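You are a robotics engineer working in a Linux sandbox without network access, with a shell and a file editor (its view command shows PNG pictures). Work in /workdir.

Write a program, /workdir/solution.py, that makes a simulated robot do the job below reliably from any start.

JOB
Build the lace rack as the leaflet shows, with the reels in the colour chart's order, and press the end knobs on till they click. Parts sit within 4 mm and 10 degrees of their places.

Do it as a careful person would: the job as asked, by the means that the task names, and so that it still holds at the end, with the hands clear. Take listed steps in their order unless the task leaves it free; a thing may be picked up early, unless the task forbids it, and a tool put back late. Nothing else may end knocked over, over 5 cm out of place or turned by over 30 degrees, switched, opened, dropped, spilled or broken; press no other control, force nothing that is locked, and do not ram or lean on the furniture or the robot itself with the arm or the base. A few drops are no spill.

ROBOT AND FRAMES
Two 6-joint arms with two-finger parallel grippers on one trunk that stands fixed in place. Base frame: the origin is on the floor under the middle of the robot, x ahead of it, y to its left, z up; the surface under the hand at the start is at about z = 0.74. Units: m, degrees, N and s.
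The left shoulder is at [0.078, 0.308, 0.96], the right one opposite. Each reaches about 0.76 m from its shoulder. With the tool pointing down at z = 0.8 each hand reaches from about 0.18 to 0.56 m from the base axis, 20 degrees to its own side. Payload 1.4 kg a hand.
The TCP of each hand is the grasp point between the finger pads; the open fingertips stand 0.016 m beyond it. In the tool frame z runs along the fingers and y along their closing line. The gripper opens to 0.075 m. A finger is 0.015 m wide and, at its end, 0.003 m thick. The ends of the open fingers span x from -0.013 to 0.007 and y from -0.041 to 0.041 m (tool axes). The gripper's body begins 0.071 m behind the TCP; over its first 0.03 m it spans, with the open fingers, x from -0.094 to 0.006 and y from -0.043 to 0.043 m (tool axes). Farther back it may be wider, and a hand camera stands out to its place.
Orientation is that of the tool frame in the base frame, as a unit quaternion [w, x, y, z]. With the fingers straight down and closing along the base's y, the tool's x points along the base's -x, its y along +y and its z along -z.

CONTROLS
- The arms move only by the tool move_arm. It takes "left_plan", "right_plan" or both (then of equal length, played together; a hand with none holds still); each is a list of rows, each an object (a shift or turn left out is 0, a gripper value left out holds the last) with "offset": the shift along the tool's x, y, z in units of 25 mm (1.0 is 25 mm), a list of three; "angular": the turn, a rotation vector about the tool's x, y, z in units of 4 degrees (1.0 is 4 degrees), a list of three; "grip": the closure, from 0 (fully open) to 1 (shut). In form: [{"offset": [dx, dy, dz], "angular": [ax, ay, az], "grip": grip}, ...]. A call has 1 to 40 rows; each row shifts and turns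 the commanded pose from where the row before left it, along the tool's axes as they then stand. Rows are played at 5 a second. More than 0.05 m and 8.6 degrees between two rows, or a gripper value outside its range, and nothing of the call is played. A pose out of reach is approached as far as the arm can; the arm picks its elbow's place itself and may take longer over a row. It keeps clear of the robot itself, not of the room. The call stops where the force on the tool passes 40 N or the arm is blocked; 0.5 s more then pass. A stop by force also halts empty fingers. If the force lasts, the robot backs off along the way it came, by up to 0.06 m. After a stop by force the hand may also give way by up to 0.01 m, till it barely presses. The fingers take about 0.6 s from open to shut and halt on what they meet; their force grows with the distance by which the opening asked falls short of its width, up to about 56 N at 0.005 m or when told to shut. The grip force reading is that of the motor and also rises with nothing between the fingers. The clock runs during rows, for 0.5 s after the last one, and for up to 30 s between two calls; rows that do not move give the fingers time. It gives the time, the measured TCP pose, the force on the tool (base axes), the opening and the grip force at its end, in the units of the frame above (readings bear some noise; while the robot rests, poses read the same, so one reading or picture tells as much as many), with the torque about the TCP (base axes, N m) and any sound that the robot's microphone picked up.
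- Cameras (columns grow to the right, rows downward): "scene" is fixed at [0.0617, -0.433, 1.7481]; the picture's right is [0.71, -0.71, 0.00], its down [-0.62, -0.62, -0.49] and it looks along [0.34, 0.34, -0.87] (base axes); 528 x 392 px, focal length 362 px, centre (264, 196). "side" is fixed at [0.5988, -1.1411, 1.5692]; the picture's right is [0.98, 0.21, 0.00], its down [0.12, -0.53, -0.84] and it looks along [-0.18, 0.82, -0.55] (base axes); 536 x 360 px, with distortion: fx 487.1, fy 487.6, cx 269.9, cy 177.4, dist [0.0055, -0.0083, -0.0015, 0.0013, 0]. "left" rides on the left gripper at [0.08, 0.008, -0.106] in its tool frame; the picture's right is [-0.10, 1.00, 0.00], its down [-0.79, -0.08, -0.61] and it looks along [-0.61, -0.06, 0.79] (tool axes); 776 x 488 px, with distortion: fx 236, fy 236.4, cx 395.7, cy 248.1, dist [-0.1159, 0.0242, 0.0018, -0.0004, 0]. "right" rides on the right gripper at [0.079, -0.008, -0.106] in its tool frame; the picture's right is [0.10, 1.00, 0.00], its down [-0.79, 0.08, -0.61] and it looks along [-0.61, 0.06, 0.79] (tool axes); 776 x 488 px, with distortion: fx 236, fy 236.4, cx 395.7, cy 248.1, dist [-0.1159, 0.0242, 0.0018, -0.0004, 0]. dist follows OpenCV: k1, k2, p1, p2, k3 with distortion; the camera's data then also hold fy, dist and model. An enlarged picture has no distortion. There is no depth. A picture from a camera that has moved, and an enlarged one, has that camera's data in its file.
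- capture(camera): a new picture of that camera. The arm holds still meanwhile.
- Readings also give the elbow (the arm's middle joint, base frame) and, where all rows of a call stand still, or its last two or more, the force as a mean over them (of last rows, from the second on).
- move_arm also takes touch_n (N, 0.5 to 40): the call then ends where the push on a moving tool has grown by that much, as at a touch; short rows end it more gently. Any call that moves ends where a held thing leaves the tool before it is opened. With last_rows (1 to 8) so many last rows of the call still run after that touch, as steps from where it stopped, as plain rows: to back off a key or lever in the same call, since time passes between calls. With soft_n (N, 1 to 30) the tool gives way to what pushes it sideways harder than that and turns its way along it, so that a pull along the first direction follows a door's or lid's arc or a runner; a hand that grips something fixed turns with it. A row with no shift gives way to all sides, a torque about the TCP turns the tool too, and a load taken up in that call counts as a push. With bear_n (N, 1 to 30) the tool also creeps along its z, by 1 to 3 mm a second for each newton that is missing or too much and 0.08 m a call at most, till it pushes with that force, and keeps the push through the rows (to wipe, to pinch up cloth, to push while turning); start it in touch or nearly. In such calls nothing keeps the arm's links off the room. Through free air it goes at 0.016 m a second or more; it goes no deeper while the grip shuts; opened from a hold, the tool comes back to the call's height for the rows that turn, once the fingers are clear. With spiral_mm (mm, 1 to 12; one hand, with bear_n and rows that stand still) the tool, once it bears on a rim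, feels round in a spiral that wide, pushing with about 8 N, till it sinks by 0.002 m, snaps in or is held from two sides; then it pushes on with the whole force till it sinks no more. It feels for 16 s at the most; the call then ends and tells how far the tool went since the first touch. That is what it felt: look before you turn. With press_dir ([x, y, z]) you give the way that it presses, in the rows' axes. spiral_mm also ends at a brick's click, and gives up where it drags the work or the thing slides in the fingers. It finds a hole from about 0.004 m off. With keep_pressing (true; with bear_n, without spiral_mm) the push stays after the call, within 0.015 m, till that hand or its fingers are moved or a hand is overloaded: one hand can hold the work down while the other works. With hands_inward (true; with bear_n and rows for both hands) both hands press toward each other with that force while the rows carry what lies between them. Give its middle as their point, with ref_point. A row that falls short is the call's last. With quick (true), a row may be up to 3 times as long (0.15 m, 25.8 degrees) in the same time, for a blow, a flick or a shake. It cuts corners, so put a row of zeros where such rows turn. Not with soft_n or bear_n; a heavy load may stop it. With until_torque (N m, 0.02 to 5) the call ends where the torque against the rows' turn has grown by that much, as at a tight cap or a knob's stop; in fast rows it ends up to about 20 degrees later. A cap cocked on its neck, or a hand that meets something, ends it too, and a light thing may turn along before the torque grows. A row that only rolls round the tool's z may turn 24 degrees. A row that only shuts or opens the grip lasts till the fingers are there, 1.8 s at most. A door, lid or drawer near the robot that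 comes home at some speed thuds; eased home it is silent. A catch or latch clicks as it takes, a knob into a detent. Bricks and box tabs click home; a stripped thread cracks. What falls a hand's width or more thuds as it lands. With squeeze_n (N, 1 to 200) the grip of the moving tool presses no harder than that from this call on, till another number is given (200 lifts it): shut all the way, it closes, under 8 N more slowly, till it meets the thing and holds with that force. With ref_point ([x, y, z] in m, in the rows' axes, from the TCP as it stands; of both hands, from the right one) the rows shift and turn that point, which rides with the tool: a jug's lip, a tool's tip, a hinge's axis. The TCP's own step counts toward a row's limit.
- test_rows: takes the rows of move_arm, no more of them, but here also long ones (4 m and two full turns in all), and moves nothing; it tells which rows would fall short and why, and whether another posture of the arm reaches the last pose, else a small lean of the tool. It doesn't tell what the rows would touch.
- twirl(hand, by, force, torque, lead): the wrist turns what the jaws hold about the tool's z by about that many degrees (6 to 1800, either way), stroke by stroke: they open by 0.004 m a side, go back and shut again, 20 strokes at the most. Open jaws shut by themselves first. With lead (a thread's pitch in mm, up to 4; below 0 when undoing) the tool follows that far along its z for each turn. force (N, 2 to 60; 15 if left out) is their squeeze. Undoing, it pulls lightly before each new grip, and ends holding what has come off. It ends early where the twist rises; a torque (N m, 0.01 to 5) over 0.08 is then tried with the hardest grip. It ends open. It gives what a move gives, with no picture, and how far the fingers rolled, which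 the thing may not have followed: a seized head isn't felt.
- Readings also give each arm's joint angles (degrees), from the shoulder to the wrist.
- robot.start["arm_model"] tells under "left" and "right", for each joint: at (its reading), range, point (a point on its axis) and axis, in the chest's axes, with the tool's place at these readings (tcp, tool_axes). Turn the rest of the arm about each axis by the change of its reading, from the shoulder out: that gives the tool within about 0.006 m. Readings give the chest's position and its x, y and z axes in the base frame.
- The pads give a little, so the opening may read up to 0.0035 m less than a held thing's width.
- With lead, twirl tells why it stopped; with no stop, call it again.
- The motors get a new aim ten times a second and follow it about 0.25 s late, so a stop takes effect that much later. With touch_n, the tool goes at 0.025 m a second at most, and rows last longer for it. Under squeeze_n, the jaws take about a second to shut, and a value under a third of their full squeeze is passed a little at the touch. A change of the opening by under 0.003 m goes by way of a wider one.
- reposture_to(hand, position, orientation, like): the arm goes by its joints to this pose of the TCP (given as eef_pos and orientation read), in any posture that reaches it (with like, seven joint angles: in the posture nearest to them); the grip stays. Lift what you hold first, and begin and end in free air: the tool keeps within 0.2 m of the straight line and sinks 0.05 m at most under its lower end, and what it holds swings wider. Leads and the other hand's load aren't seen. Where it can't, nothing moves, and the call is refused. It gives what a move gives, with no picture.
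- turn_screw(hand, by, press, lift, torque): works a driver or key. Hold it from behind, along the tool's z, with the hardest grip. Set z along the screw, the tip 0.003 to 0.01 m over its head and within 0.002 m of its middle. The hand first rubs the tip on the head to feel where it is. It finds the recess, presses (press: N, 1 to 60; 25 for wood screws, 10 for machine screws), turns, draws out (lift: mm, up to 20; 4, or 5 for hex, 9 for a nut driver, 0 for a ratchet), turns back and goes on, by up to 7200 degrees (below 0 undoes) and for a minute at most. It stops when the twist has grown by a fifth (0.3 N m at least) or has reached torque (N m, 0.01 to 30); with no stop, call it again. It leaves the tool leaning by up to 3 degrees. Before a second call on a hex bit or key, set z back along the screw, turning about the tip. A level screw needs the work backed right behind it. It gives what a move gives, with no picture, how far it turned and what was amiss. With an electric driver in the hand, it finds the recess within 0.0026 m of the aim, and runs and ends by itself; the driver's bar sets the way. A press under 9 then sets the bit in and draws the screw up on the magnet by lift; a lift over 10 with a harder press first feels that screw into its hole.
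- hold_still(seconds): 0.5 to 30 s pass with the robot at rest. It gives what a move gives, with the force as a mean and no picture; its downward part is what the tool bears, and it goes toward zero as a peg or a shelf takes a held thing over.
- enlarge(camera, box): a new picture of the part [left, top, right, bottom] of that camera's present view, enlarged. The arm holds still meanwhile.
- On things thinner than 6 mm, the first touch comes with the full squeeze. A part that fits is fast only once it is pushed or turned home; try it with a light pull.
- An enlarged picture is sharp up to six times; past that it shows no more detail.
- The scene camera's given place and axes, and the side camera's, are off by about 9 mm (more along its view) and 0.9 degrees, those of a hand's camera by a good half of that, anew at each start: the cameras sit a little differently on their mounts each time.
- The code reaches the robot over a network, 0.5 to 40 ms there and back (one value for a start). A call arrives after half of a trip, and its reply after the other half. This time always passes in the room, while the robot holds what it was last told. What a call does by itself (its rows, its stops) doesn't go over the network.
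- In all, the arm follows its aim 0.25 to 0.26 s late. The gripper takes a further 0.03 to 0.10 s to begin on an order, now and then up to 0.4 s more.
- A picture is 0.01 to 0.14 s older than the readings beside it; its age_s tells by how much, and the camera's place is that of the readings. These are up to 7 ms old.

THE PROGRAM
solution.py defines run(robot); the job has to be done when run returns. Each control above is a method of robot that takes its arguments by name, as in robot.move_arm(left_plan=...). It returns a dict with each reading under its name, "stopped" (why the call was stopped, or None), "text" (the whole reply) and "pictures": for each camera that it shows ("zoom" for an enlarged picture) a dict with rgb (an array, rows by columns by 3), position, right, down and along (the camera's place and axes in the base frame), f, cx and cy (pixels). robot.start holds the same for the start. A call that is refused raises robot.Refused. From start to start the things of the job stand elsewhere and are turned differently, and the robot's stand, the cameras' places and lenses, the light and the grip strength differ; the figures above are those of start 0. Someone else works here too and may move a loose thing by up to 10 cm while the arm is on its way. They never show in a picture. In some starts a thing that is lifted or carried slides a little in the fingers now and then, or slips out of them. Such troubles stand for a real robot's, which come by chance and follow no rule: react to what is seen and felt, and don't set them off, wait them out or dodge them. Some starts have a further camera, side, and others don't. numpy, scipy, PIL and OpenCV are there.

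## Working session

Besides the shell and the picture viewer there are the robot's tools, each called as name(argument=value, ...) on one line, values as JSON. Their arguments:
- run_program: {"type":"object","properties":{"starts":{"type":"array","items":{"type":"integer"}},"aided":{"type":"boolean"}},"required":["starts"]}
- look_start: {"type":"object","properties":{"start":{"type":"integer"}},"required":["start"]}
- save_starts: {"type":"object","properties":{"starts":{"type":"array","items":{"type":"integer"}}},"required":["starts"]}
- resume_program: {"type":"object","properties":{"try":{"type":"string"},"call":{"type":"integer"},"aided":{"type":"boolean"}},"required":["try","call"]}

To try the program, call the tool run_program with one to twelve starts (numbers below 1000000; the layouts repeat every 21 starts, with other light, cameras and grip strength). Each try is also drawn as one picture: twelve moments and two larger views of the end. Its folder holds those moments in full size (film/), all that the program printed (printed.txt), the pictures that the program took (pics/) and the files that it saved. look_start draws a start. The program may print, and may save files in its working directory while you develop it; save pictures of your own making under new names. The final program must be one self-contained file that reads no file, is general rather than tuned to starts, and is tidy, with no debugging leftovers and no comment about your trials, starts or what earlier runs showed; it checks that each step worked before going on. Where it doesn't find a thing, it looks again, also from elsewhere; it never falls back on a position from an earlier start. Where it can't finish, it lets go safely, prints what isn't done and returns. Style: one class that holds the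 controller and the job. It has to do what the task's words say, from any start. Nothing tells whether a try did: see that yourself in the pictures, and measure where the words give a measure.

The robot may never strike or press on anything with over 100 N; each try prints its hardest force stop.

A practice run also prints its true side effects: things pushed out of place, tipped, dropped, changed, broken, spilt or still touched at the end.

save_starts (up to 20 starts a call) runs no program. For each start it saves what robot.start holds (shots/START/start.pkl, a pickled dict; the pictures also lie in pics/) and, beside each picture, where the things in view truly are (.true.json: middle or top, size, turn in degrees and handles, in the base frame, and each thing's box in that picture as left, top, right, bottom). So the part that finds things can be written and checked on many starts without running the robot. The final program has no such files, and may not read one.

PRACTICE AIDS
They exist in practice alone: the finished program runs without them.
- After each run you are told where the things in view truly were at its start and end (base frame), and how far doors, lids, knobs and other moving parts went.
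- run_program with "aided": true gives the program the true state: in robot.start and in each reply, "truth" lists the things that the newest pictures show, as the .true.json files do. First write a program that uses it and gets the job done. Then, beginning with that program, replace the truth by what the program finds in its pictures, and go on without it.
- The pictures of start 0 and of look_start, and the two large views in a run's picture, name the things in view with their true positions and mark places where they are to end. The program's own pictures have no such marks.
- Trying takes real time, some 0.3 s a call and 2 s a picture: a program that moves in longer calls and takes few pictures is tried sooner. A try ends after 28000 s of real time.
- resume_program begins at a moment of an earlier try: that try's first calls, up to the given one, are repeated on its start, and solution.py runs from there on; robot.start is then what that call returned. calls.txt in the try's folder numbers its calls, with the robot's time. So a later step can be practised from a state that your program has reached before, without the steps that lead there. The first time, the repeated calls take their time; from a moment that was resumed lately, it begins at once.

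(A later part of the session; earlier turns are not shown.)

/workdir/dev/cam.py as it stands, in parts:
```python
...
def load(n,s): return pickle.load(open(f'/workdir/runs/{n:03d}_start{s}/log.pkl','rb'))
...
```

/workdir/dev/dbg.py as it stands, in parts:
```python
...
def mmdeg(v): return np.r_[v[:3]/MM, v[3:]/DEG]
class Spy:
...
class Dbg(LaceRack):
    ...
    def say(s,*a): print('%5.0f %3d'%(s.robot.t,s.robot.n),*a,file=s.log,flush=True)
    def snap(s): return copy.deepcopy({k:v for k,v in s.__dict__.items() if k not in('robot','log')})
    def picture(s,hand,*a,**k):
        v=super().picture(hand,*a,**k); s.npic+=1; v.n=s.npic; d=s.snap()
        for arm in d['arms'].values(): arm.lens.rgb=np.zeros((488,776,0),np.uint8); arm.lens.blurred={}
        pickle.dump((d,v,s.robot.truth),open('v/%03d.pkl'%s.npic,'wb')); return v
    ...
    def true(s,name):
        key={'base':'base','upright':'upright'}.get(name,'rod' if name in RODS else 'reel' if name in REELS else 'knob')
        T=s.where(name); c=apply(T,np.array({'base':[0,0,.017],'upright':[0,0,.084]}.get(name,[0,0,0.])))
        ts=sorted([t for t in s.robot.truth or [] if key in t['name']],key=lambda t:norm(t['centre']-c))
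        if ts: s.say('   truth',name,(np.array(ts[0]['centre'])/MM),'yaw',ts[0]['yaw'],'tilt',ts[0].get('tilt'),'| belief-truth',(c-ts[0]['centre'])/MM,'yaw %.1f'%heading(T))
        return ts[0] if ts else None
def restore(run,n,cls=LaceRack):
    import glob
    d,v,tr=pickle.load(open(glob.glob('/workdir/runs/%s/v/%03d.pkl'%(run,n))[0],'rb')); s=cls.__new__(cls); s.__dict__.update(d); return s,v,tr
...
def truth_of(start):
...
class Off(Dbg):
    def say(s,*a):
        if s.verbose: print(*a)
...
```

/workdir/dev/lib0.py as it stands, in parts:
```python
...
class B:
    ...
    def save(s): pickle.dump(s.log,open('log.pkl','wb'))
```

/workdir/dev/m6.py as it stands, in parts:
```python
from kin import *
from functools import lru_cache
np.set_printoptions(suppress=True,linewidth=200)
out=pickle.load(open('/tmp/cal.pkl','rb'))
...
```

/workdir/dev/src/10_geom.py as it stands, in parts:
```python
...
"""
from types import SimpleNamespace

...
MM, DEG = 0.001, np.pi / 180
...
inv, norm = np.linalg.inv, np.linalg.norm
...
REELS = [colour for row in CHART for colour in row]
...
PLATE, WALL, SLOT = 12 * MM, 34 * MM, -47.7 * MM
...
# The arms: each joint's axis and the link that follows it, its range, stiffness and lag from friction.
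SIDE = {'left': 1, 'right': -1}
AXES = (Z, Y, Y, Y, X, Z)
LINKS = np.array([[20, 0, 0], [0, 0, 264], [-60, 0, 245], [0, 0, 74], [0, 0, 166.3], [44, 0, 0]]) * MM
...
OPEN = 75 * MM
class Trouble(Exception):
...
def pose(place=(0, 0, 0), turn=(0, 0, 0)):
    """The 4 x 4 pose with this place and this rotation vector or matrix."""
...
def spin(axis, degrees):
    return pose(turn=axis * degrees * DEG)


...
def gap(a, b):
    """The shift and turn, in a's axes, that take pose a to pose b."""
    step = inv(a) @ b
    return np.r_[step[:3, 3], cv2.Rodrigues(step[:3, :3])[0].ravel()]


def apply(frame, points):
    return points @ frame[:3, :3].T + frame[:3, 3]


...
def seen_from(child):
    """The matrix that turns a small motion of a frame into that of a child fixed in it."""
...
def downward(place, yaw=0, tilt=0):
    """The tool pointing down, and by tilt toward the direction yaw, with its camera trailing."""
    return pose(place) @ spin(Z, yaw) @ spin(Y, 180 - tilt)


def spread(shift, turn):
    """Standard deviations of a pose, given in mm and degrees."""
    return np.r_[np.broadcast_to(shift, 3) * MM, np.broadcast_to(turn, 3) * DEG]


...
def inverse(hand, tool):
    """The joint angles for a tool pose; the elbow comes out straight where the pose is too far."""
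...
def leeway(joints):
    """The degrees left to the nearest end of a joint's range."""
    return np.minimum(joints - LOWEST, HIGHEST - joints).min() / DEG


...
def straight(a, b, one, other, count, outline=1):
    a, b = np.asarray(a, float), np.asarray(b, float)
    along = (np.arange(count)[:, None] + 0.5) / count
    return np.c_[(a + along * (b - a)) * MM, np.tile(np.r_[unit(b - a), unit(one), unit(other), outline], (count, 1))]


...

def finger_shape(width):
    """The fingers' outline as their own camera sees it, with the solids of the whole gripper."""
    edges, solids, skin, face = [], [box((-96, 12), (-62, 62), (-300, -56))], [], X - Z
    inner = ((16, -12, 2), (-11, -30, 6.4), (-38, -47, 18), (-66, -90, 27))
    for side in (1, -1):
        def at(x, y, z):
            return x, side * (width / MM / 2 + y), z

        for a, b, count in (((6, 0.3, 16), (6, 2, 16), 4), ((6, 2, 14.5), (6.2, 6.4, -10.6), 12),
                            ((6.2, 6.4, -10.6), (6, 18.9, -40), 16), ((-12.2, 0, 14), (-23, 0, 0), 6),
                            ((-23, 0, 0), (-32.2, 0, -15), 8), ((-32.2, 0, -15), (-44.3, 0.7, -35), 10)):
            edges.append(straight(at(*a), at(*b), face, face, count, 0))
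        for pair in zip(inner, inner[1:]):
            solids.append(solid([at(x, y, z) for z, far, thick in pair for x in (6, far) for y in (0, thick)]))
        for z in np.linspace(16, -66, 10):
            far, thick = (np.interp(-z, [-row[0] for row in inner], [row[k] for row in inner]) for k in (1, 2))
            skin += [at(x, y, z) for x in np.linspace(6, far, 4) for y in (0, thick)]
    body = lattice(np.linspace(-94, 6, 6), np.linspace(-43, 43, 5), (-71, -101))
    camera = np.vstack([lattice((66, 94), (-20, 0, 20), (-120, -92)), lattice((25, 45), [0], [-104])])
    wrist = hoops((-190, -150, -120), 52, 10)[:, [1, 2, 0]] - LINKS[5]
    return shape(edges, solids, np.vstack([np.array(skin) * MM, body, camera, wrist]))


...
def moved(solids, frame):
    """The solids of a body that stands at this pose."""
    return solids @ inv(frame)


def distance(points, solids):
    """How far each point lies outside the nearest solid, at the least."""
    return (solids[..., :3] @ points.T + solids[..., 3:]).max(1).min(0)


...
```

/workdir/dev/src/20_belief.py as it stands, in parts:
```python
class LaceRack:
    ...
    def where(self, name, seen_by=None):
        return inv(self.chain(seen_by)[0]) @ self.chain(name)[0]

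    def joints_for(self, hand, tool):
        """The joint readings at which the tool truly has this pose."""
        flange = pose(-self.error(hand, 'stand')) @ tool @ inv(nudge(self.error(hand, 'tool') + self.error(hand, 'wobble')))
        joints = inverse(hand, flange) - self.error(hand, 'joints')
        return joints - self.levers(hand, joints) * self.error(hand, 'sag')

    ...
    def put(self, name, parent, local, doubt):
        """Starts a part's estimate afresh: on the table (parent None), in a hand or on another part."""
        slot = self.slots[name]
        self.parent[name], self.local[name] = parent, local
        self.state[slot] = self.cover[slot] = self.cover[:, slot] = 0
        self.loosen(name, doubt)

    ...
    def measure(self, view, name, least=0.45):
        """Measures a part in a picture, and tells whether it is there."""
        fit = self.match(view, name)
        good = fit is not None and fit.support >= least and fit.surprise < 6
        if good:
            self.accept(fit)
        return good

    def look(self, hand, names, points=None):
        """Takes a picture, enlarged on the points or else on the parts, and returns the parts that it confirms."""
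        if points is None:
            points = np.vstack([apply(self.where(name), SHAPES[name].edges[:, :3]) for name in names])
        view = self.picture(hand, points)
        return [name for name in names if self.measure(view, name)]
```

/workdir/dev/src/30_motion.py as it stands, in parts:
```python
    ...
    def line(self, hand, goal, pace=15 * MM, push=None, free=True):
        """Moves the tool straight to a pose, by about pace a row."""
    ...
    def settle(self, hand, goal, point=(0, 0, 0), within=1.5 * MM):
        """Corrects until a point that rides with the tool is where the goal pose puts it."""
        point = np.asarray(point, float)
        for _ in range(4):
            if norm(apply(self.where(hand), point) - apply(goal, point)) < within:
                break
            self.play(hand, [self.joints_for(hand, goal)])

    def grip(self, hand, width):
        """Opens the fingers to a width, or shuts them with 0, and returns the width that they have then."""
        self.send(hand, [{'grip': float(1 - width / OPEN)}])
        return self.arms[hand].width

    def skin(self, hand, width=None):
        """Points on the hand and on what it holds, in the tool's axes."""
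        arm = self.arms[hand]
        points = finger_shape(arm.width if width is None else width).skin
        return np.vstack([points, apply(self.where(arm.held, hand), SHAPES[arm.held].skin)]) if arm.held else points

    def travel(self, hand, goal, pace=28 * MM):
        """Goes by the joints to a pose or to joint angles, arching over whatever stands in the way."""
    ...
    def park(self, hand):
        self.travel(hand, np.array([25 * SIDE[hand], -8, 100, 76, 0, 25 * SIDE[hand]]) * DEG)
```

```bash
cd /workdir; cat dev/src/20_belief.py dev/src/30_motion.py
```

```text
class LaceRack:
    """The controller and the job."""

    # Each arm's share of the filter, with how far off it may be at first.
    ERRORS = {'joints': np.array([1.2, 1.2, 1.2, 3, 3, 3]) * DEG, 'sag': np.array([0, 0.02, 0.03, 0.06, 0.06, 0]),
              'stand': np.full(3, 3 * MM), 'tool': spread((2, 2, 4), 0.5), 'wobble': spread(1.2, 0.3),
              'camera': spread((4, 4, 7), 0.5)}

    def __init__(self, robot):
        self.robot, self.rng = robot, np.random.default_rng(0)
        self.slots, sizes = {}, []
        shares = [((hand, kind), size) for hand in SIDE for kind, size in self.ERRORS.items()]
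        for key, size in shares + [(name, np.zeros(6)) for name in SHAPES]:
            self.slots[key] = slice(len(sizes), len(sizes) + len(size))
            sizes += list(size)
        self.state, self.cover = np.zeros(len(sizes)), np.diag(np.square(sizes))
        self.parent, self.local, self.arms = {}, {}, {}
        for hand in SIDE:
            tool, picture = self.read_tool(robot.start, hand), robot.start['pictures'][hand]
            self.arms[hand] = SimpleNamespace(
                joints=inverse(hand, tool), command=tool, width=OPEN, held=None, sense=np.zeros(6),
                lead=np.array([-LAG, LAG]), push=np.zeros(6), mount=inv(tool) @ self.read_camera(picture),
                lens=self.make_view(hand, picture))
        self.done = []

    # ------------------------------------------------------------ what is where

    @staticmethod
    def read_tool(reply, hand):
        w, *axis = unit(np.array(reply[hand + '_orientation'], float))
        return pose(reply[hand + '_eef_pos'], np.eye(3) + 2 * w * skew(axis) + 2 * skew(axis) @ skew(axis))

    @staticmethod
    def read_camera(picture):
        left, _, right = np.linalg.svd(np.array([picture['right'], picture['down'], picture['along']]).T)
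        return pose(picture['position'], left @ right)

    def error(self, hand, kind):
        return self.state[self.slots[hand, kind]]

    def chain(self, name):
        """The true pose of a hand, of (hand, 'camera') or of a part, and how it moves with the filter's state."""
        if name is None:
            return np.eye(4), np.zeros((6, len(self.state)))
        if name in SIDE:
            joints = self.arms[name].joints
            lever = self.levers(name, joints)
            flange, motion = forward(name, joints + self.error(name, 'joints') + lever * self.error(name, 'sag'))
            rates = np.zeros((6, len(self.state)))
            rates[:, self.slots[name, 'joints']], rates[:, self.slots[name, 'sag']] = motion, motion * lever
            rates[:3, self.slots[name, 'stand']] = flange[:3, :3].T
            rates[:, self.slots[name, 'tool']] = rates[:, self.slots[name, 'wobble']] = np.eye(6)
            tool = nudge(self.error(name, 'tool') + self.error(name, 'wobble'))
            return pose(self.error(name, 'stand')) @ flange @ tool, rates
        parent, local = (self.parent[name], self.local[name]) if name in SHAPES else (name[0], self.arms[name[0]].mount)
        frame, rates = self.chain(parent)
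        local = local @ nudge(self.state[self.slots[name]])
        rates = seen_from(local) @ rates
        rates[:, self.slots[name]] = np.eye(6)
        return frame @ local, rates

    @staticmethod
    def levers(hand, joints):
        tool, motion = forward(hand, joints)
        return tool[2, :3] @ motion[:3]

    def where(self, name, seen_by=None):
        return inv(self.chain(seen_by)[0]) @ self.chain(name)[0]

    def joints_for(self, hand, tool):
        """The joint readings at which the tool truly has this pose."""
        flange = pose(-self.error(hand, 'stand')) @ tool @ inv(nudge(self.error(hand, 'tool') + self.error(hand, 'wobble')))
        joints = inverse(hand, flange) - self.error(hand, 'joints')
        return joints - self.levers(hand, joints) * self.error(hand, 'sag')

    def tool_at(self, hand, joints):
        """The true pose of the tool at these joint readings."""
        true = joints + self.error(hand, 'joints') + self.levers(hand, joints) * self.error(hand, 'sag')
        return (pose(self.error(hand, 'stand')) @ forward(hand, true)[0]
                @ nudge(self.error(hand, 'tool') + self.error(hand, 'wobble')))

    def put(self, name, parent, local, doubt):
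        """Starts a part's estimate afresh: on the table (parent None), in a hand or on another part."""
        slot = self.slots[name]
        self.parent[name], self.local[name] = parent, local
        self.state[slot] = self.cover[slot] = self.cover[:, slot] = 0
        self.loosen(name, doubt)

    def loosen(self, key, doubt):
        self.cover[self.slots[key], self.slots[key]] += np.diag(np.square(doubt))

    def take_joints(self, hand, joints):
        """Notes a new reading. The play in the joints forgets itself as the arm moves."""
        arm, slot = self.arms[hand], self.slots[hand, 'wobble']
        kept = np.exp(-np.maximum(np.abs(joints - arm.joints) - 0.15 * DEG, 0).sum() / (25 * DEG))
        self.state[slot] *= kept
        self.cover[slot] *= kept
        self.cover[:, slot] *= kept
        self.loosen((hand, 'wobble'), self.ERRORS['wobble'] * np.sqrt(1 - kept ** 2))
        arm.joints = joints

    def solids(self, leave_out=()):
        """The solids of all known parts but those left out, in the base frame."""
        found = [moved(SHAPES[name].solids, self.where(name)) for name in self.parent if name not in leave_out]
        return np.vstack(found + [box((-500, 1500), (-1500, 1500), (0, TABLE / MM))[None]])

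    # ------------------------------------------------------------ measuring

    @staticmethod
    def make_view(hand, picture):
        return SimpleNamespace(hand=hand, rgb=picture['rgb'], fx=picture['f'], fy=picture.get('fy', picture['f']),
                               cx=picture['cx'], cy=picture['cy'], dist=picture.get('dist', np.zeros(5)), blurred={})

    def picture(self, hand, points=None, border=12):
        """A picture from a hand's camera, enlarged round these points if any are given."""
        arm = self.arms[hand]
        pixels = np.zeros((0, 2)) if points is None else project(arm.lens, apply(inv(self.where((hand, 'camera'))), points))
        pixels = pixels[pixels[:, 0] > 0]
        size = np.array(arm.lens.rgb.shape[1::-1])
        part = max(((np.ptp(pixels, axis=0) + 2 * border) / size).max(), 1 / 5) if len(pixels) else 1
        if part < 0.6:
            corner = np.clip((pixels.min(0) + pixels.max(0) - part * size) / 2, 0, (1 - part) * size)
            window = [int(v) for v in np.r_[corner, corner + part * size]]
            picture = self.robot.enlarge(camera=hand, box=window)['pictures']['zoom']
        else:
            picture = self.robot.capture(camera=hand)['pictures'][hand]
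        self.take_joints(hand, inverse(hand, self.read_camera(picture) @ inv(arm.mount)))
        return self.make_view(hand, picture)

    def in_front(self, view, leave_out=()):
        """All that may hide a part, in the camera's axes."""
        hands = [moved(finger_shape(arm.width).solids, self.where(hand)) - [0, 0, 0, 1.5 * MM]
                 for hand, arm in self.arms.items()]
        parts = self.solids(leave_out)[:-1] + [0, 0, 0, 0.3 * MM]
        return moved(np.vstack(hands + [parts]), inv(self.where((view.hand, 'camera'))))

    def relative(self, name, seen_by):
        """A pose in another's axes, and how it moves with the filter's state."""
        (frame, rates), (origin, origin_rates) = self.chain(name), self.chain(seen_by)
        placed = inv(origin) @ frame
        return placed, rates - seen_from(placed) @ origin_rates

    def match(self, view, name):
        """Fits a part's edges, or the hand's own fingers, to a picture without changing the estimate."""
        own = name in SIDE
        placed, rates = self.relative(name, (view.hand, 'camera'))
        noise = np.diag(spread(0.25, 0.12) ** 2)
        fit = fit_edges(view, finger_shape(self.arms[name].width) if own else SHAPES[name], placed,
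                        rates @ self.cover @ rates.T + noise, None if own else self.in_front(view, [name]), self.rng)
        if fit:
            fit.name, fit.camera, fit.noise = name, (view.hand, 'camera'), noise
        return fit

    def accept(self, fit):
        """Updates the filter with a fit."""
        before = self.state.copy()
        for _ in range(3):
            placed, rates = self.relative(fit.name, fit.camera)
            shared = self.cover @ rates.T
            gain = shared @ inv(np.eye(6) + fit.information @ (rates @ shared + fit.noise))
            miss = gap(placed, fit.pose) + rates @ (self.state - before)
            self.state = before + gain @ (fit.information @ miss + fit.pull)
        self.cover = self.cover - gain @ fit.information @ shared.T
        self.cover = (self.cover + self.cover.T) / 2

    def measure(self, view, name, least=0.45):
        """Measures a part in a picture, and tells whether it is there."""
        fit = self.match(view, name)
        good = fit is not None and fit.support >= least and fit.surprise < 6
        if good:
            self.accept(fit)
        return good

    def look(self, hand, names, points=None):
        """Takes a picture, enlarged on the points or else on the parts, and returns the parts that it confirms."""
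        if points is None:
            points = np.vstack([apply(self.where(name), SHAPES[name].edges[:, :3]) for name in names])
        view = self.picture(hand, points)
        return [name for name in names if self.measure(view, name)]

    # ------------------------------------------------------------ moving

    def send(self, hand, rows):
        reply = self.robot.move_arm(**{hand + '_plan': rows})
        arm, tool = self.arms[hand], self.read_tool(reply, hand)
        self.take_joints(hand, inverse(hand, tool))
        arm.width = min(reply[hand + '_grip_width'], OPEN)
        if reply['stopped']:
            arm.command, arm.sense, arm.push = tool, np.zeros(6), np.zeros(6)
            raise Trouble('the %s arm stopped: %s' % (hand, reply['stopped']))
        return reply

    def play(self, hand, path, push=None, free=True):
        """Leads the joints along a path, allowing for their friction, the load and a wanted push.

        push is a force and a torque about the TCP, in the base frame. In free air the friction is learnt.
        """
        arm = self.arms[hand]
        push, anchor, stirred, rows = np.zeros(6) if push is None else push, arm.joints, np.zeros(6, bool), []
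        if arm.held:
            middle = apply(self.where(arm.held, hand), SHAPES[arm.held].middle)
        for i, joints in enumerate(path):
            moving = np.abs(joints - anchor) > 0.08 * DEG
            arm.sense, anchor = np.where(moving, np.sign(joints - anchor), arm.sense), np.where(moving, joints, anchor)
            stirred |= moving
            tool, motion = forward(hand, joints)
            wrench = arm.push + (push - arm.push) * (i + 1) / len(path)
            wrench = (wrench.reshape(2, 3) @ tool[:3, :3]).ravel()
            if arm.held:
                weight = SHAPES[arm.held].weight * tool[2, :3]
                wrench = wrench + np.r_[weight, np.cross(middle, weight)]
            lead = arm.lead.mean(0) + arm.sense * (arm.lead[1] - arm.lead[0]) / 2
            aim = np.clip(joints + lead + motion.T @ wrench / STIFFNESS, LOWEST - [0, 0, 6, 3, 3, 3] * np.array(DEG),
                          HIGHEST + 3 * DEG)
            rows += self.rows_to(hand, forward(hand, aim)[0])
        arm.push = push
        for first in range(0, len(rows), 40):
            reply = self.send(hand, rows[first:first + 40])
        if free:
            miss = np.clip(path[-1] - arm.joints, -1.5 * DEG, 1.5 * DEG) * stirred
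            arm.lead += miss * np.where(arm.sense == [[-1], [1]], 0.7, 0.35)
            half = np.clip((arm.lead[1] - arm.lead[0]) / 2, 0.5 * LAG, 1.4 * LAG)
            arm.lead = np.clip(arm.lead.mean(0), -3 * DEG, 3 * DEG) + np.array([-half, half])
        return reply

    def rows_to(self, hand, goal):
        arm = self.arms[hand]
        step = gap(arm.command, goal)
        count = int(max(norm(step[:3]) / 0.048, norm(step[3:]) / (8.3 * DEG))) + 1
        arm.command = goal
        return [{'offset': [float(v) for v in step[:3] @ pose(turn=step[3:] * i / count)[:3, :3] / count / 0.025],
                 'angular': [float(v) for v in step[3:] / count / (4 * DEG)]} for i in range(count)]

    def line(self, hand, goal, pace=15 * MM, push=None, free=True):
        """Moves the tool straight to a pose, by about pace a row."""
        start = self.where(hand)
        step = gap(start, goal)
        count = int(max(norm(step[:3]), 0.2 * norm(step[3:])) / pace) + 2
        path = [self.joints_for(hand, start @ nudge(step * part)) for part in eased(count)]
        if leeway(path[-1]) < -4:
            raise Trouble('the %s hand cannot reach' % hand)
        return self.play(hand, path, push, free)

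    def settle(self, hand, goal, point=(0, 0, 0), within=1.5 * MM):
        """Corrects until a point that rides with the tool is where the goal pose puts it."""
        point = np.asarray(point, float)
        for _ in range(4):
            if norm(apply(self.where(hand), point) - apply(goal, point)) < within:
                break
            self.play(hand, [self.joints_for(hand, goal)])

    def grip(self, hand, width):
        """Opens the fingers to a width, or shuts them with 0, and returns the width that they have then."""
        self.send(hand, [{'grip': float(1 - width / OPEN)}])
        return self.arms[hand].width

    def skin(self, hand, width=None):
        """Points on the hand and on what it holds, in the tool's axes."""
        arm = self.arms[hand]
        points = finger_shape(arm.width if width is None else width).skin
        return np.vstack([points, apply(self.where(arm.held, hand), SHAPES[arm.held].skin)]) if arm.held else points

    def travel(self, hand, goal, pace=28 * MM):
        """Goes by the joints to a pose or to joint angles, arching over whatever stands in the way."""
        arm = self.arms[hand]
        start, end = arm.joints, goal if goal.ndim == 1 else self.joints_for(hand, goal)
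        points, solids = self.skin(hand), self.solids([arm.held])

        def room(joints):
            return distance(apply(self.tool_at(hand, joints), points), solids).min()

        def way(parts, lift):
            rise = np.minimum(1, 5 * np.minimum(parts, 1 - parts))
            across = np.clip((parts - 0.08) / 0.84, 0, 1) if lift else parts
            path = start + across[:, None] * (end - start)
            path[:, 1] -= lift * DEG * np.sin(rise * np.pi / 2)
            return path

        parts = np.linspace(0, 1, 21)
        wanted = np.minimum(25 * MM, np.minimum(room(start) + 0.1 * parts, room(end) + 0.1 * (1 - parts)) - 2 * MM)
        best = -np.inf, 0
        for lift in (0, 6, 12, 18, 25, 32):
            best = max(best, (min(room(joints) - need for joints, need in zip(way(parts, lift), wanted)), -lift))
            if best[0] >= 0:
                break
        tools = [forward(hand, joints)[0] for joints in way(parts, -best[1])]
        steps = np.array([gap(a, b) for a, b in zip(tools, tools[1:])])
        length = np.r_[0, np.cumsum(np.maximum(norm(steps[:, :3], axis=1), 0.28 * norm(steps[:, 3:], axis=1)) + 1e-6)]
        count = int(length[-1] / pace) + 3
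        self.play(hand, way(np.interp(eased(count) * length[-1], length, parts), -best[1]))

    def park(self, hand):
        self.travel(hand, np.array([25 * SIDE[hand], -8, 100, 76, 0, 25 * SIDE[hand]]) * DEG)
```

```bash
cd /workdir; cat dev/dbg.py dev/build.py dev/r1.py; cat solution.py
```

```text
"""dev wrapper: logs every picture with the filter's state, prints to trace.txt"""
import pickle, copy, time, os, traceback
from job import *
np.set_printoptions(suppress=True, precision=1, linewidth=170)
def mmdeg(v): return np.r_[v[:3]/MM, v[3:]/DEG]
class Spy:
    def __init__(s, r): s.r=r; s.start=r.start; s.Refused=r.Refused; s.last=r.start; s.truth=r.start.get('truth'); s.t=0; s.n=0
    def __getattr__(s, k):
        f=getattr(s.r,k)
        def g(**a):
            out=f(**a); s.n+=1; s.last=out; s.t=out.get('t',s.t)
            if out.get('truth'): s.truth=out['truth']
            if k not in('capture','enlarge'):
                ex=[l for l in out['text'].split('\n') if not l.startswith(('left_','right_','chest','t:','truth')) and 'joints allow' not in l]
                if ex: s.owner.say('  >>',ex)
            return out
        return g
class Dbg(LaceRack):
    def __init__(s, robot):
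        spy=Spy(robot); spy.owner=s; s.log=open('trace.txt','a'); s.npic=0; os.makedirs('v',exist_ok=True); super().__init__(spy)
    def say(s,*a): print('%5.0f %3d'%(s.robot.t,s.robot.n),*a,file=s.log,flush=True)
    def snap(s): return copy.deepcopy({k:v for k,v in s.__dict__.items() if k not in('robot','log')})
    def picture(s,hand,*a,**k):
        v=super().picture(hand,*a,**k); s.npic+=1; v.n=s.npic; d=s.snap()
        for arm in d['arms'].values(): arm.lens.rgb=np.zeros((488,776,0),np.uint8); arm.lens.blurred={}
        pickle.dump((d,v,s.robot.truth),open('v/%03d.pkl'%s.npic,'wb')); return v
    def match(s,view,name):
        T=s.where(name,(view.hand,'camera')); f=super().match(view,name)
        if f: s.say('   pic',getattr(view,'n',0),view.hand,'z%.1f'%(view.fx/236),name,'n',f.count,'sup %.2f sur %.1f'%(f.support,f.surprise),mmdeg(gap(T,f.pose)))
        else: s.say('   pic',getattr(view,'n',0),view.hand,name,'not in view')
        return f
    def true(s,name):
        key={'base':'base','upright':'upright'}.get(name,'rod' if name in RODS else 'reel' if name in REELS else 'knob')
        T=s.where(name); c=apply(T,np.array({'base':[0,0,.017],'upright':[0,0,.084]}.get(name,[0,0,0.])))
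        ts=sorted([t for t in s.robot.truth or [] if key in t['name']],key=lambda t:norm(t['centre']-c))
        if ts: s.say('   truth',name,(np.array(ts[0]['centre'])/MM),'yaw',ts[0]['yaw'],'tilt',ts[0].get('tilt'),'| belief-truth',(c-ts[0]['centre'])/MM,'yaw %.1f'%heading(T))
        return ts[0] if ts else None
def restore(run,n,cls=LaceRack):
    import glob
    d,v,tr=pickle.load(open(glob.glob('/workdir/runs/%s/v/%03d.pkl'%(run,n))[0],'rb')); s=cls.__new__(cls); s.__dict__.update(d); return s,v,tr
def overlay(v,fits):
    im=v.rgb.copy()
    for f in fits:
        if f:
            for p,g in zip(f.pixels,f.supports): cv2.circle(im,(int(p[0]*8),int(p[1]*8)),9,(0,255,0) if g>0.3 else (255,0,0),-1,cv2.LINE_AA,3)
    return im
def show(ims,cols=2,scale=1,name='m'):
    import mont; mont.mont(ims,'/workdir/pics/%s.png'%name,cols,scale)
import json, glob
def truth_of(start):
    th={}
    for f in glob.glob(f'/workdir/shots/{start%21}/**/*.true.json',recursive=True):
        d=json.load(open(f)); d=d if isinstance(d,list) else d.get('things',d)
        for t in d: th[(t['name'],tuple(np.round(t['centre'],2)))]=t
    g=lambda n:[t for (k,_),t in th.items() if n in k]; out={}
    for n in('base','upright'): t=g(n)[0]; out[n]=pose([*t['centre'][:2],TABLE])@spin(Z,t['yaw'])
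    for n,t in zip(RODS,sorted(g('rod'),key=lambda t:t['centre'][0])): out[n]=pose(t['centre'])@spin(Z,(t['yaw']+90)%180-180)
    C=np.array([t['centre'] for t in g('reel')]); D=C[:,None]-C; m=(np.abs(norm(D,axis=2)-0.055)<0.004)&(D[...,1]>0); a=unit(D[m].mean(0)); u=np.cross(a,Z)
    A_,U=C@a,C@u; grid=[['black','yellow','teal','green'],['blue','brown','purple','pink'],['grey','red','white','orange']]
    i=np.round((U-U.min())/0.09); j=np.round((A_.max()-A_)/0.055); o=(C-i[:,None]*0.09*u+j[:,None]*0.055*a).mean(0)
    for i in range(3):
        for j in range(4): out[grid[i][j]]=pose(o+i*0.09*u-j*0.055*a)@spin(Z,np.arctan2(a[1],a[0])/DEG)
    return out
class Off(Dbg):
    def say(s,*a):
        if s.verbose: print(*a)
    verbose=True
    def goto(s,run,n):
        d,v,_=restore(run,n)
        for h in SIDE: s.take_joints(h,d.arms[h].joints); s.arms[h].width=d.arms[h].width
        return v
import glob
open('/workdir/dev/job.py','w').write(''.join(open(f).read() for f in sorted(glob.glob('/workdir/dev/src/*.py'))))
from dbg import *
import sys
out={}
for st in(0,1,4,7,9,10,12,19):
    run='014_start%d'%st; s,v,_=restore(run,1,Off); s.verbose=st==7; T=truth_of(st); t0=time.time()
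    for n in T: s.put(n,None,T[n],spread((1,1,0.3),(0.1,0.1,0.5)) if n in('base','upright') else spread(1,(0.1,0.5,1.5)))
    ims=[]; out[st]=[]
    for h,ns in(('left',(5,3,1)),('right',(11,9,7))):
        vs=[s.goto(run,n+1) for n in ns]; v=vs[0]; v.rgb=np.max([w.rgb for w in vs],0); f=s.match(v,h); s.accept(f); ims.append(overlay(v,[f])); fs=f.support
        sup=[]
        for n in ns:
            v=s.goto(run,n); F=[]
            for name in ['base','upright']:
                f=s.match(v,name); F.append(f)
                if f and f.support>0.45: s.accept(f)
                sup.append(f.support if f else 0)
            s.verbose,vb=False,s.verbose
            for name in RODS+REELS: F.append(s.match(v,name))
            s.verbose=vb
            if n in(5,7): ims.append(overlay(v,F))
            out[st].append((v,s.where((h,'camera')),s.in_front(v),{k:s.where(k) for k in T}))
        print(st,h,'fing %.2f'%fs,np.array(sup)*100,'q',s.error(h,'joints')/DEG,'cam',mmdeg(s.error(h,'camera')),'tool',mmdeg(s.error(h,'tool'))[:3],'%.1fs'%(time.time()-t0))
    if st==7: show(ims,2,1)
pickle.dump(out,open('/tmp/views.pkl','wb'))
import sys; sys.path.insert(0,'/workdir/dev')
from dbg import *
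def run(robot):
    s=Dbg(robot)
    for h in SIDE: s.park(h)
    for h,k in SIDE.items():
        for p,yaw,t in(([0.29,0.40*k,1.01],5*k,10),([0.33,0.18*k,1.0],45*k,20),([0.30,0.06*k,1.0],-10*k,10)):
            T=downward(p,yaw,t); s.travel(h,T); s.say(h,mmdeg(gap(s.where(h),T)),leeway(s.joints_for(h,T))); s.settle(h,T,within=0.0007); s.say('   ',mmdeg(gap(s.where(h),T)))
            s.picture(h); s.picture(h,apply(s.where(h),finger_shape(OPEN).edges[:,:3]),border=25)
        s.park(h)
```

View /workdir/start0/pics/000_scene.png

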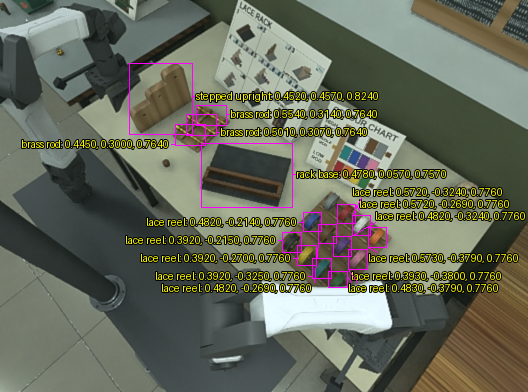

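```bash
cd /workdir; cat dev/r2.py dev/mont.py; ls runs pics shots | head -80; ls shots/0 shots/0/pics; python3 - <<'E'
import json
print(json.dumps(json.load(open('/workdir/shots/0/pics/000_scene.true.json')))[:1500])
E
```

```text
from dbg import *
V=pickle.load(open('/tmp/views.pkl','rb'))
def rect(v,C,T,xr,yr,z,res=0.5):
    xs,ys=np.arange(*xr,res),np.arange(yr[1],yr[0],-res); P=np.stack(np.meshgrid(xs,ys,[z]),-1)[:,:,0]*MM
    uv=project(v,apply(inv(C)@T,P)).astype(np.float32); im=cv2.remap(v.rgb,uv[...,0],uv[...,1],cv2.INTER_CUBIC)
    for x in range(xr[0],xr[1],20):
        cv2.putText(im,str(x),(int((x-xr[0])/res)-8,12),0,0.35,(255,0,255))
        for y in range(yr[0],yr[1],20): cv2.circle(im,(int((x-xr[0])/res),int((yr[1]-y)/res)),1,(0,255,255),-1)
    for y in range(yr[0],yr[1],20): cv2.putText(im,str(y),(0,int((yr[1]-y)/res)+4),0,0.35,(255,0,255))
    return im
if __name__=='__main__':
    v,C,_,T=V[1][5]; F=T['blue'].copy(); F[:3,3]=np.mean([T[k][:3,3] for k in REELS],0); F[2,3]=TABLE; a=rect(v,C,F,(-140,140),(-160,160),6)
    v,C,_,T=V[1][2]; F=T['middle rod'].copy(); F[2,3]=TABLE; b=rect(v,C,F,(-100,100),(-120,120),6,0.4)
    show([a,b],2)
import sys,glob
from PIL import Image
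def mont(files,out,cols=2,scale=1.0,rot=0):
    ims=[(Image.open(f) if isinstance(f,str) else Image.fromarray(f)).convert('RGB') for f in files]
    if rot: ims=[i.rotate(rot) for i in ims]
    w=max(i.size[0] for i in ims); h=max(i.size[1] for i in ims)
    rows=(len(ims)+cols-1)//cols
    W=Image.new('RGB',(w*cols,h*rows))
    for i,im in enumerate(ims): W.paste(im,((i%cols)*w,(i//cols)*h))
    if scale!=1: W=W.resize((int(W.size[0]*scale),int(W.size[1]*scale)),Image.LANCZOS)
    W.save(out)
if __name__=='__main__':
    d=glob.glob(f'/workdir/runs/{int(sys.argv[1]):03d}_*')[0]
    al=[f for f in sorted(glob.glob(d+"/pics/*.png")) if "/000_" not in f]; fs=[al[int(n)] for n in sys.argv[2].split(",")]
    mont(fs,'/workdir/pics/'+(sys.argv[5] if len(sys.argv)>5 else 'm')+'.png',int(sys.argv[3]) if len(sys.argv)>3 else 2,float(sys.argv[4]) if len(sys.argv)>4 else 1)
pics:
leaflet.png
m.png
m2.png
scenes0.png
scenes1.png
scenes2.png
scenes3.png

runs:
002_start0
003_start0
004_start3
005_start3
006_start19
006_start2
006_start3
007_start3
008_start12
008_start3
009_start12
009_start3
010_start2
010_start7
011_start3
012_start3
013_start12
013_start3
014_start0
014_start1
014_start10
014_start12
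014_start19
014_start4
014_start7
014_start9

shots:
0
1
10
11
12
13
14
15
16
17
18
19
2
3
4
5
6
7
8
9
shots/0:
pics
start.pkl

shots/0/pics:
000_left.json
000_left.png
000_left.true.json
000_right.json
000_right.png
000_right.true.json
000_scene.json
000_scene.png
000_scene.true.json
000_side.json
000_side.png
000_side.true.json
{"time_s": 0.0, "things": [{"name": "rack base", "centre": [0.478, 0.057, 0.757], "size": [0.185, 0.256, 0.034], "yaw": 29.0, "tilt": 0, "foot_top_z": [0.74, 0.774], "box": [201, 143, 292, 207]}, {"name": "stepped upright", "centre": [0.452, 0.457, 0.824], "size": [0.028, 0.225, 0.168], "yaw": -93.0, "tilt": 0, "foot_top_z": [0.74, 0.908], "box": [129, 63, 192, 134]}, {"name": "brass rod", "centre": [0.445, 0.3, 0.764], "size": [0.02, 0.02, 0.131], "yaw": 7.0, "tilt": 90, "foot_top_z": [0.752, 0.776], "box": [175, 124, 205, 145]}, {"name": "lace reel", "centre": [0.572, -0.269, 0.776], "size": [0.056, 0.056, 0.018], "yaw": 90.0, "tilt": 90, "foot_top_z": [0.748, 0.804], "box": [337, 204, 355, 223]}, {"name": "lace reel", "centre": [0.573, -0.379, 0.776], "size": [0.056, 0.056, 0.018], "yaw": 90.0, "tilt": 90, "foot_top_z": [0.748, 0.804], "box": [368, 227, 386, 247]}, {"name": "lace reel", "centre": [0.392, -0.27, 0.776], "size": [0.056, 0.056, 0.018], "yaw": 90.0, "tilt": 90, "foot_top_z": [0.748, 0.804], "box": [297, 245, 316, 265]}, {"name": "lace reel", "centre": [0.393, -0.38, 0.776], "size": [0.056, 0.056, 0.018], "yaw": 90.0, "tilt": 90, "foot_top_z": [0.748, 0.804], "box": [328, 271, 347, 287]}, {"name": "brass rod", "centre": [0.501, 0.307, 0.764], "size": [0.02, 0.02, 0.131], "yaw": -173.0, "tilt": 90, "foot_top_z": [0.752, 0.776], "box": [186, 114, 216, 135]}, {"name": "lace reel", "centre": [0.392, -0.325, 0.776], "size": [0.056, 0.056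, 0.018], "yaw": 90.0, "tilt"
```

```bash
cd /workdir; python3 - <<'E'
import re
p='dev/src/10_geom.py'; s=open(p).read()
old=s[s.index("        for a, b, count in (((6, 0.3, 16)"):s.index("            edges.append(straight(at(*a)")]
new='''        for a, b, count in (((6, 1.3, 16), (6, 3.2, 16), 4), ((6, 3.2, 14.5), (6.2, 7.7, -10.6), 12),
                            ((6.2, 7.7, -10.6), (6, 20.5, -40), 16), ((-12.2, 1.2, 14), (-23, 1.2, 0), 6),
                            ((-23, 1.2, 0), (-32.2, 1.2, -15), 8), ((-32.2, 1.2, -15), (-44.3, 1.5, -35), 10)):
'''
s=s.replace(old,new).replace("inner = ((16, -12, 2), (-11, -30, 6.4), (-38, -47, 18), (-66, -90, 27))","inner = ((16, -12, 3), (-11, -30, 7.7), (-38, -47, 19.5), (-66, -90, 28))")
open(p,'w').write(s)
E
python3 dev/build.py; cd dev; sed -i 's/s.verbose=st==7/s.verbose=False/' r1.py; python3 r1.py | cut -c1-200
```

```text
0 left fing 0.82 [89.  72.1 81.8 76.4 89.9 67.5] q [ 0.4  0.3 -0.1  1.3  0.1 -1.1] cam [ 0.4 -7.   7.1 -0.4  0.6  0.4] tool [-0.3  0.1 -0.7] 2.9s
0 right fing 0.85 [89.8 72.  86.2  0.  91.1 91.6] q [ 0.5  0.6 -0.3  0.8  0.8 -1.9] cam [ 0.3 -3.8  0.3 -0.6  0.   0.2] tool [-0.3 -0.5 -1.6] 6.3s
1 left fing 0.80 [86.4 82.4 89.8 83.2 92.3 86.9] q [-0.5 -0.1 -0.1  0.1 -2.2  1.4] cam [ 2.4 -6.4 -2.1 -0.  -0.2  0. ] tool [ 0.  -0.5 -0.4] 3.2s
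1 right fing 0.76 [85.3 73.3 90.1  0.  81.7 96.1] q [-0.8  0.3 -0.2  2.1 -1.7 -0.5] cam [-1.   0.8 -4.4 -0.1 -0.4 -0.3] tool [-1.7 -0.8  0.4] 6.5s
4 left fing 0.85 [89.  97.2 95.4 89.5 81.7 58.5] q [-0.1  0.1 -0.4 -1.4  0.2  3.4] cam [-2.  -3.  -1.  -0.7  0.2 -0.2] tool [ 1.1  0.6 -2. ] 3.5s
4 right fing 0.84 [86.8 76.  77.3  0.  78.6  0. ] q [ 0.5  0.7 -0.6  0.6  2.8  1.6] cam [ 1.2  0.4 -2.  -0.7 -0.1 -0.1] tool [-0.3 -0.  -1.9] 7.3s
7 left fing 0.86 [79.2 76.5 82.4 83.4 81.9 53.2] q [-0.1  1.  -0.3  3.1 -2.1  1.1] cam [-1.8  2.4  2.8 -0.6 -0.1  0.4] tool [-1.3 -1.2 -1.4] 2.8s
7 right fing 0.87 [79.9 75.6 86.5  0.  76.1 75. ] q [-0.5  0.7 -0.2  2.2 -1.3 -2.3] cam [ 1.2 -0.5  3.4 -0.9  0.  -0.6] tool [-0.5 -0.1 -1.2] 6.1s
9 left fing 0.86 [85.1 75.2 86.6 73.8 85.  88.4] q [ 0.8  0.5 -0.2  2.9  1.5  0.2] cam [-3.  -6.2 -0.5 -0.8 -0.  -0.1] tool [-1.6 -0.3  0.1] 3.0s
9 right fing 0.86 [84.2 73.2 87.9  0.  90.7 95.4] q [-0.2  1.1 -0.3  3.9  1.2 -0.5] cam [ 4.9 -0.  -2.9 -0.5 -0.2  0.1] tool [-1.9  0.9 -0.9] 6.6s
10 left fing 0.87 [85.2 79.  89.3 80.4 87.1 82.4] q [ 0.1  0.4 -0.1  1.9 -0.   1.2] cam [-3.  -3.6  0.2 -0.4  0.1  0.2] tool [-1.1  0.1 -0.7] 3.1s
10 right fing 0.87 [92.8 81.2 89.8  0.  90.8 97. ] q [-0.5  0.8 -0.3  2.4 -0.5 -2.6] cam [ 5.7  1.1 -4.7 -0.7  0.2 -0.5] tool [-0.4 -0.1 -1.9] 6.7s
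12 left fing 0.85 [87.8 94.5 85.2 80.9 84.2 65.8] q [-1.  -0.2  0.2 -0.5 -1.2  4.7] cam [ 0.1  1.6 -1.8 -0.2 -0.  -0.2] tool [ 1.2  0.7 -1.3] 3.6s
12 right fing 0.86 [83.8 75.2 82.7  0.  83.   0. ] q [ 0.1  1.  -0.5  0.9  0.9 -0.9] cam [ 3.  -0.6  3.  -0.9 -0.1 -0.1] tool [-0.  -1.1 -3. ] 7.1s
19 left fing 0.90 [87.6 76.8 85.1 80.  71.1 63.9] q [ 0.4 -0.5  0.  -1.6  2.7 -0.8] cam [-6.7 -2.  -7.4 -0.5 -0.1  0.1] tool [0.8 1.9 0.3] 3.1s
19 right fing 0.81 [89.6 71.5 86.7  0.  84.1 92.7] q [ 0.4  0.3 -0.4 -2.3 -1.3 -1.1] cam [ 0.1 -0.8  9.1 -1.   0.1  0.1] tool [ 1.5 -1.  -1.5] 6.7s
```

```bash
cd /workdir; python3 - <<'E'
p='dev/src/20_belief.py'; s=open(p).read()
s=s.replace('''    def put(self, name, parent, local, doubt):''','''    def put(self, name, parent, local, doubt, about=None):''')
s=s.replace('''        self.loosen(name, doubt)

    def loosen(self, key, doubt):
        self.cover[self.slots[key], self.slots[key]] += np.diag(np.square(doubt))
''','''        self.loosen(name, doubt, about)

    def loosen(self, key, doubt, about=None):
        """Adds doubt to an estimate, in its own axes or in those of the frame about."""
        root = np.diag(doubt) if about is None else seen_from(self.where(key, about)) * doubt
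        self.cover[self.slots[key], self.slots[key]] += root @ root.T
''')
s=s.replace('''    # ------------------------------------------------------------ measuring
''','''    def hand_solids(self, hand):
        return moved(finger_shape(self.arms[hand].width).solids, self.where(hand))

    # ------------------------------------------------------------ measuring
''')
s=s.replace('''        hands = [moved(finger_shape(arm.width).solids, self.where(hand)) - [0, 0, 0, 1.5 * MM]
                 for hand, arm in self.arms.items()]
''','''        hands = [self.hand_solids(hand) - [0, 0, 0, 1.5 * MM] for hand in SIDE]
''')
open(p,'w').write(s)
p='dev/src/30_motion.py'; s=open(p).read()
s=s.replace("points, solids = self.skin(hand), self.solids([arm.held])","points, solids = self.skin(hand), np.vstack([self.solids([arm.held]), self.hand_solids(OTHER[hand])])")
open(p,'w').write(s)
p='dev/src/10_geom.py'; s=open(p).read()
s=s.replace("SIDE = {'left': 1, 'right': -1}\n","SIDE, OTHER = {'left': 1, 'right': -1}, {'left': 'right', 'right': 'left'}\n")
s=s.replace("from types import SimpleNamespace","from functools import lru_cache\nfrom types import SimpleNamespace")
s=s.replace("def finger_shape(width):","@lru_cache(maxsize=64)\ndef finger_shape(width):")
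open(p,'w').write(s)
E
cat > dev/src/50_job.py <<'E'

    # ------------------------------------------------------------ taking and letting go

    def ease(self, hand, tool, points, solids):
        """How comfortable a tool pose is: below 0 it is out of reach or hits something."""
        reach = leeway(self.joints_for(hand, tool)) / 15
        room = distance(apply(tool, points), solids).min() / (8 * MM) if reach > 0 else reach
        return min(reach, room, 1) * (1.2 + 0.15 * min(abs(reach), 2) - 0.4 * tool[2, 2])

    def best_turn(self, hand, name, frame, hold, width):
        """The easiest of the tool poses that hold a part at this pose, and its ease."""
        points, solids = finger_shape(width).skin, self.solids([name])
        tools = [frame @ turn @ hold for turn in turns(name)]
        eases = [self.ease(hand, tool, points, solids) for tool in tools]
        return tools[int(np.argmax(eases))], max(eases)

    def pick(self, hand, name, hold, width):
        """Takes a part with the tool at the pose hold in its axes, or turned as the part's symmetry allows."""
        arm = self.arms[hand]
        self.grip(hand, width + 20 * MM)
        tool, _ = self.best_turn(hand, name, self.where(name), hold, arm.width)
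        grasp = inv(self.where(name)) @ tool
        self.travel(hand, pose(70 * MM * Z) @ tool)
        self.look(hand, [name])
        self.line(hand, pose(30 * MM * Z) @ self.where(name) @ grasp)
        self.look(hand, [name])
        self.line(hand, self.where(name) @ grasp, 8 * MM)
        self.settle(hand, self.where(name) @ grasp, within=2 * MM)
        self.note('at grasp', name, gap(self.where(name) @ grasp, self.where(hand)), self.grip(hand, 0))
        arm.held = name
        self.put(name, hand, inv(hold), spread((3, 0.5, 3), (1.5, 4, 1.5)), hand)
        self.line(hand, pose(45 * MM * Z) @ self.where(hand), 10 * MM)

    def note(self, *words):
        pass

    def tool_for(self, hand, parent, local):
        """The tool pose that puts the held part at a pose in a parent's axes."""
        return self.where(parent) @ local @ self.where(hand, self.arms[hand].held)

    def place_turn(self, hand, parent, local):
        """The held part's place, turned as is easiest for the arm."""
        arm = self.arms[hand]
        hold = self.where(hand, arm.held)
        tool, _ = self.best_turn(hand, arm.held, self.where(parent) @ local, hold, arm.width)
        return inv(self.where(parent)) @ tool @ inv(hold)

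    def let_go(self, hand, parent, doubt, width):
        arm = self.arms[hand]
        name, arm.held = arm.held, None
        self.put(name, parent, self.where(name, parent), doubt)
        self.grip(hand, width)

    def watch(self, hand, point, yaw, tilt, away, ahead=20):
        """Points a hand's camera so that a point lies this far away, ahead degrees off the fingers' line."""
        camera = self.arms[hand].mount[:3, 3] + away * (spin(Y, -ahead)[:3, 2])
        self.travel(hand, downward(point, yaw, tilt) @ pose(-camera))


def turns(name):
    """The turns that leave a part as it is."""
    if name in ('base', 'upright'):
        return [np.eye(4)]
    rolls = [spin(X, angle) for angle in range(0, 360, 10)]
    return rolls + [spin(Z, 180) @ roll for roll in rolls if name in REELS]
E
python3 dev/build.py
cat >> dev/dbg.py <<'E'
def _note(s,*w): s.say(*[mmdeg(x) if isinstance(x,np.ndarray) and x.shape==(6,) else ('%.4f'%x if isinstance(x,float) else x) for x in w])
Dbg.note=_note
def _save(s,tag):
    d=s.snap(); pickle.dump((d,s.robot.n),open('ck_%s.pkl'%tag,'wb')); s.say('CHECKPOINT',tag,'call',s.robot.n); print('ck',tag,s.robot.n)
Dbg.save=_save
def load(robot,run,tag,cls=None):
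    cls=cls or Dbg; s=cls.__new__(cls); d,n=pickle.load(open('/workdir/runs/%s/ck_%s.pkl'%(run,tag),'rb')); s.__dict__.update(d)
    s.robot=Spy(robot); s.robot.owner=s; s.robot.n=n; s.log=open('trace.txt','a'); os.makedirs('v',exist_ok=True); return s
def cheat_survey(s,start):
    T=truth_of(start)
    for h in SIDE: s.park(h)
    for n in T: s.put(n,None,T[n],spread((1,1,0.3),(0.1,0.1,0.5)) if n in('base','upright') else spread(1,(0.1,0.5,1.5)))
    for h,k in SIDE.items():
        zs=[]; ws=[]
        for p,yaw,t in(([0.30,0.06*k,1.0],-10*k,10),([0.33,0.18*k,1.0],45*k,20),([0.29,0.40*k,1.01],5*k,10)):
            s.travel(h,downward(p,yaw,t)); v=s.picture(h)
            for n in('base','upright'): s.measure(v,n,0.6)
            zs.append(s.picture(h,apply(s.where(h),finger_shape(OPEN).edges[:,:3]),border=25))
        zs[-1].rgb=np.max([z.rgb for z in zs],0); s.measure(zs[-1],h)
        s.park(h)
E
cat > dev/rch.py <<'E'
from dbg import *
s,v,_=restore('014_start0',1,Off)
T=truth_of(3)
for n in T: s.put(n,None,T[n],spread(1,1))
hold=downward(np.array([0,10,121])*MM,90,15)
print(s.best_turn('left','upright',T['upright'],hold,.048)[1], s.best_turn('left','upright',T['base']@pose((SLOT,0,PLATE)),hold,.048)[1])
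P=apply(T['base'],np.array([SLOT,0,WALL]))
for yaw in(40,55,70,85):
  for tilt in(30,45):
    for away in(.25,.3):
        cam=s.arms['right'].mount[:3,3]+away*spin(Y,-15)[:3,2]; t=downward(P,yaw,tilt)@pose(-cam); print(yaw,tilt,away,t[:3,3]*1000,'%.0f'%leeway(inverse('right',t)), inverse('right',t)/DEG)
E
cd dev; python3 rch.py
```

```text
1.8863703305156272 1.8863703305156272
40 30 0.25 [383.6 110.9 898.3] 44 [52.9 40.8 70.1 39.8  6.4 11.2]
40 30 0.3 [356.5  88.2 933.7] 42 [53.9 31.3 77.3 42.1  6.9 12.1]
40 45 0.25 [360.4  91.4 879.8] 45 [ 55.1  25.6 105.6   4.8  10.6  10.8]
40 45 0.3 [327.2  63.6 904.8] 43 [ 56.9  15.1 114.    7.1  11.8  12.1]
55 30 0.25 [392.9  99.7 898.3] 46 [49.8 39.7 72.  38.4 -2.6 -4.5]
55 30 0.3 [372.6  70.7 933.7] 43 [49.3 30.  79.3 40.7 -2.8 -4.9]
55 45 0.25 [375.5  74.9 879.8] 51 [ 48.8  24.5 107.5   3.2  -4.4  -4.4]
55 45 0.3 [350.7  39.4 904.8] 44 [ 48.1  13.6 116.2   5.4  -4.9  -4.9]
70 30 0.25 [404.8  91.3 898.3] 42 [ 46.6  41.4  68.8  41.9 -11.4 -20.5]
70 30 0.3 [392.7  58.  933.7] 39 [ 44.9  32.5  75.3  44.7 -12.3 -22.1]
70 45 0.25 [394.5  62.8 879.8] 57 [ 42.7  26.9 103.1   8.4 -18.9 -20. ]
70 45 0.3 [379.6  22.1 904.8] 49 [ 39.7  17.2 110.5  11.4 -20.9 -22.4]
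85 30 0.25 [418.5  86.2 898.3] 34 [ 43.9  46.2  59.9  50.3 -19.2 -37.1]
85 30 0.3 [415.4  51.  933.7] 30 [ 41.1  38.8  64.4  54.2 -20.3 -39.9]
85 45 0.25 [415.9  56.  879.8] 53 [ 37.8  33.1  92.   20.8 -31.3 -37.4]
85 45 0.3 [412.1  12.9 904.8] 50 [ 33.3  25.8  96.8  25.6 -33.7 -41.8]
```

```bash
cd /workdir; cat > solution.py <<'E'
import sys; sys.path.insert(0,'/workdir/dev')
from dbg import *
def upright(s):
    s.pick('left','upright',downward(np.array([0,10,121])*MM,90,15),0.028)
    s.look('left',['upright']); s.true('upright')
    s.watch('right',apply(s.where('base'),np.array([SLOT,0,WALL])),75,45,0.36,15)
    at=lambda z:s.tool_for('left','base',pose((SLOT,0,z)))
    s.travel('left',at(WALL+0.03))
    for z in(0.012,0.008,0.008):
        s.look('right',['base','upright']); s.look('left',['base','upright']); s.true('upright')
        s.note('upright in base',gap(pose((SLOT,0,WALL)),s.where('upright','base')))
        s.line('left',at(WALL+z),8*MM)
    s.look('right',['base','upright']); s.look('left',['base','upright'])
    s.note('upright in base',gap(pose((SLOT,0,WALL)),s.where('upright','base')))
    r=s.line('left',at(PLATE),5*MM,free=False); s.say(r['left_force'])
    s.note('by joints',gap(pose((SLOT,0,PLATE)),s.where('upright','base')))
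    s.loosen('upright',spread(1,1)); s.look('right',['base','upright']); s.true('upright')
    s.note('seen',gap(pose((SLOT,0,PLATE)),s.where('upright','base')))
    s.save('in')
    r=s.line('left',at(PLATE),push=np.r_[0,0,-15,0,0,0.],free=False); s.say(r['left_force'])
    s.loosen('upright',spread(1,1)); s.look('right',['base','upright']); s.true('upright')
    s.note('pressed',gap(pose((SLOT,0,PLATE)),s.where('upright','base')))
    s.line('left',s.where('left'),free=False)
    s.let_go('left','base',spread(1,1),0.05)
    s.line('left',pose(0.08*Z)@s.where('left'))
    s.look('right',['base','upright']); s.true('upright')
    s.note('free',gap(pose((SLOT,0,PLATE)),s.where('upright','base')))
    s.save('up')
def run(robot):
    s=Dbg(robot); cheat_survey(s,3); s.save('survey')
    upright(s)
E
```

```text
(no output)
```

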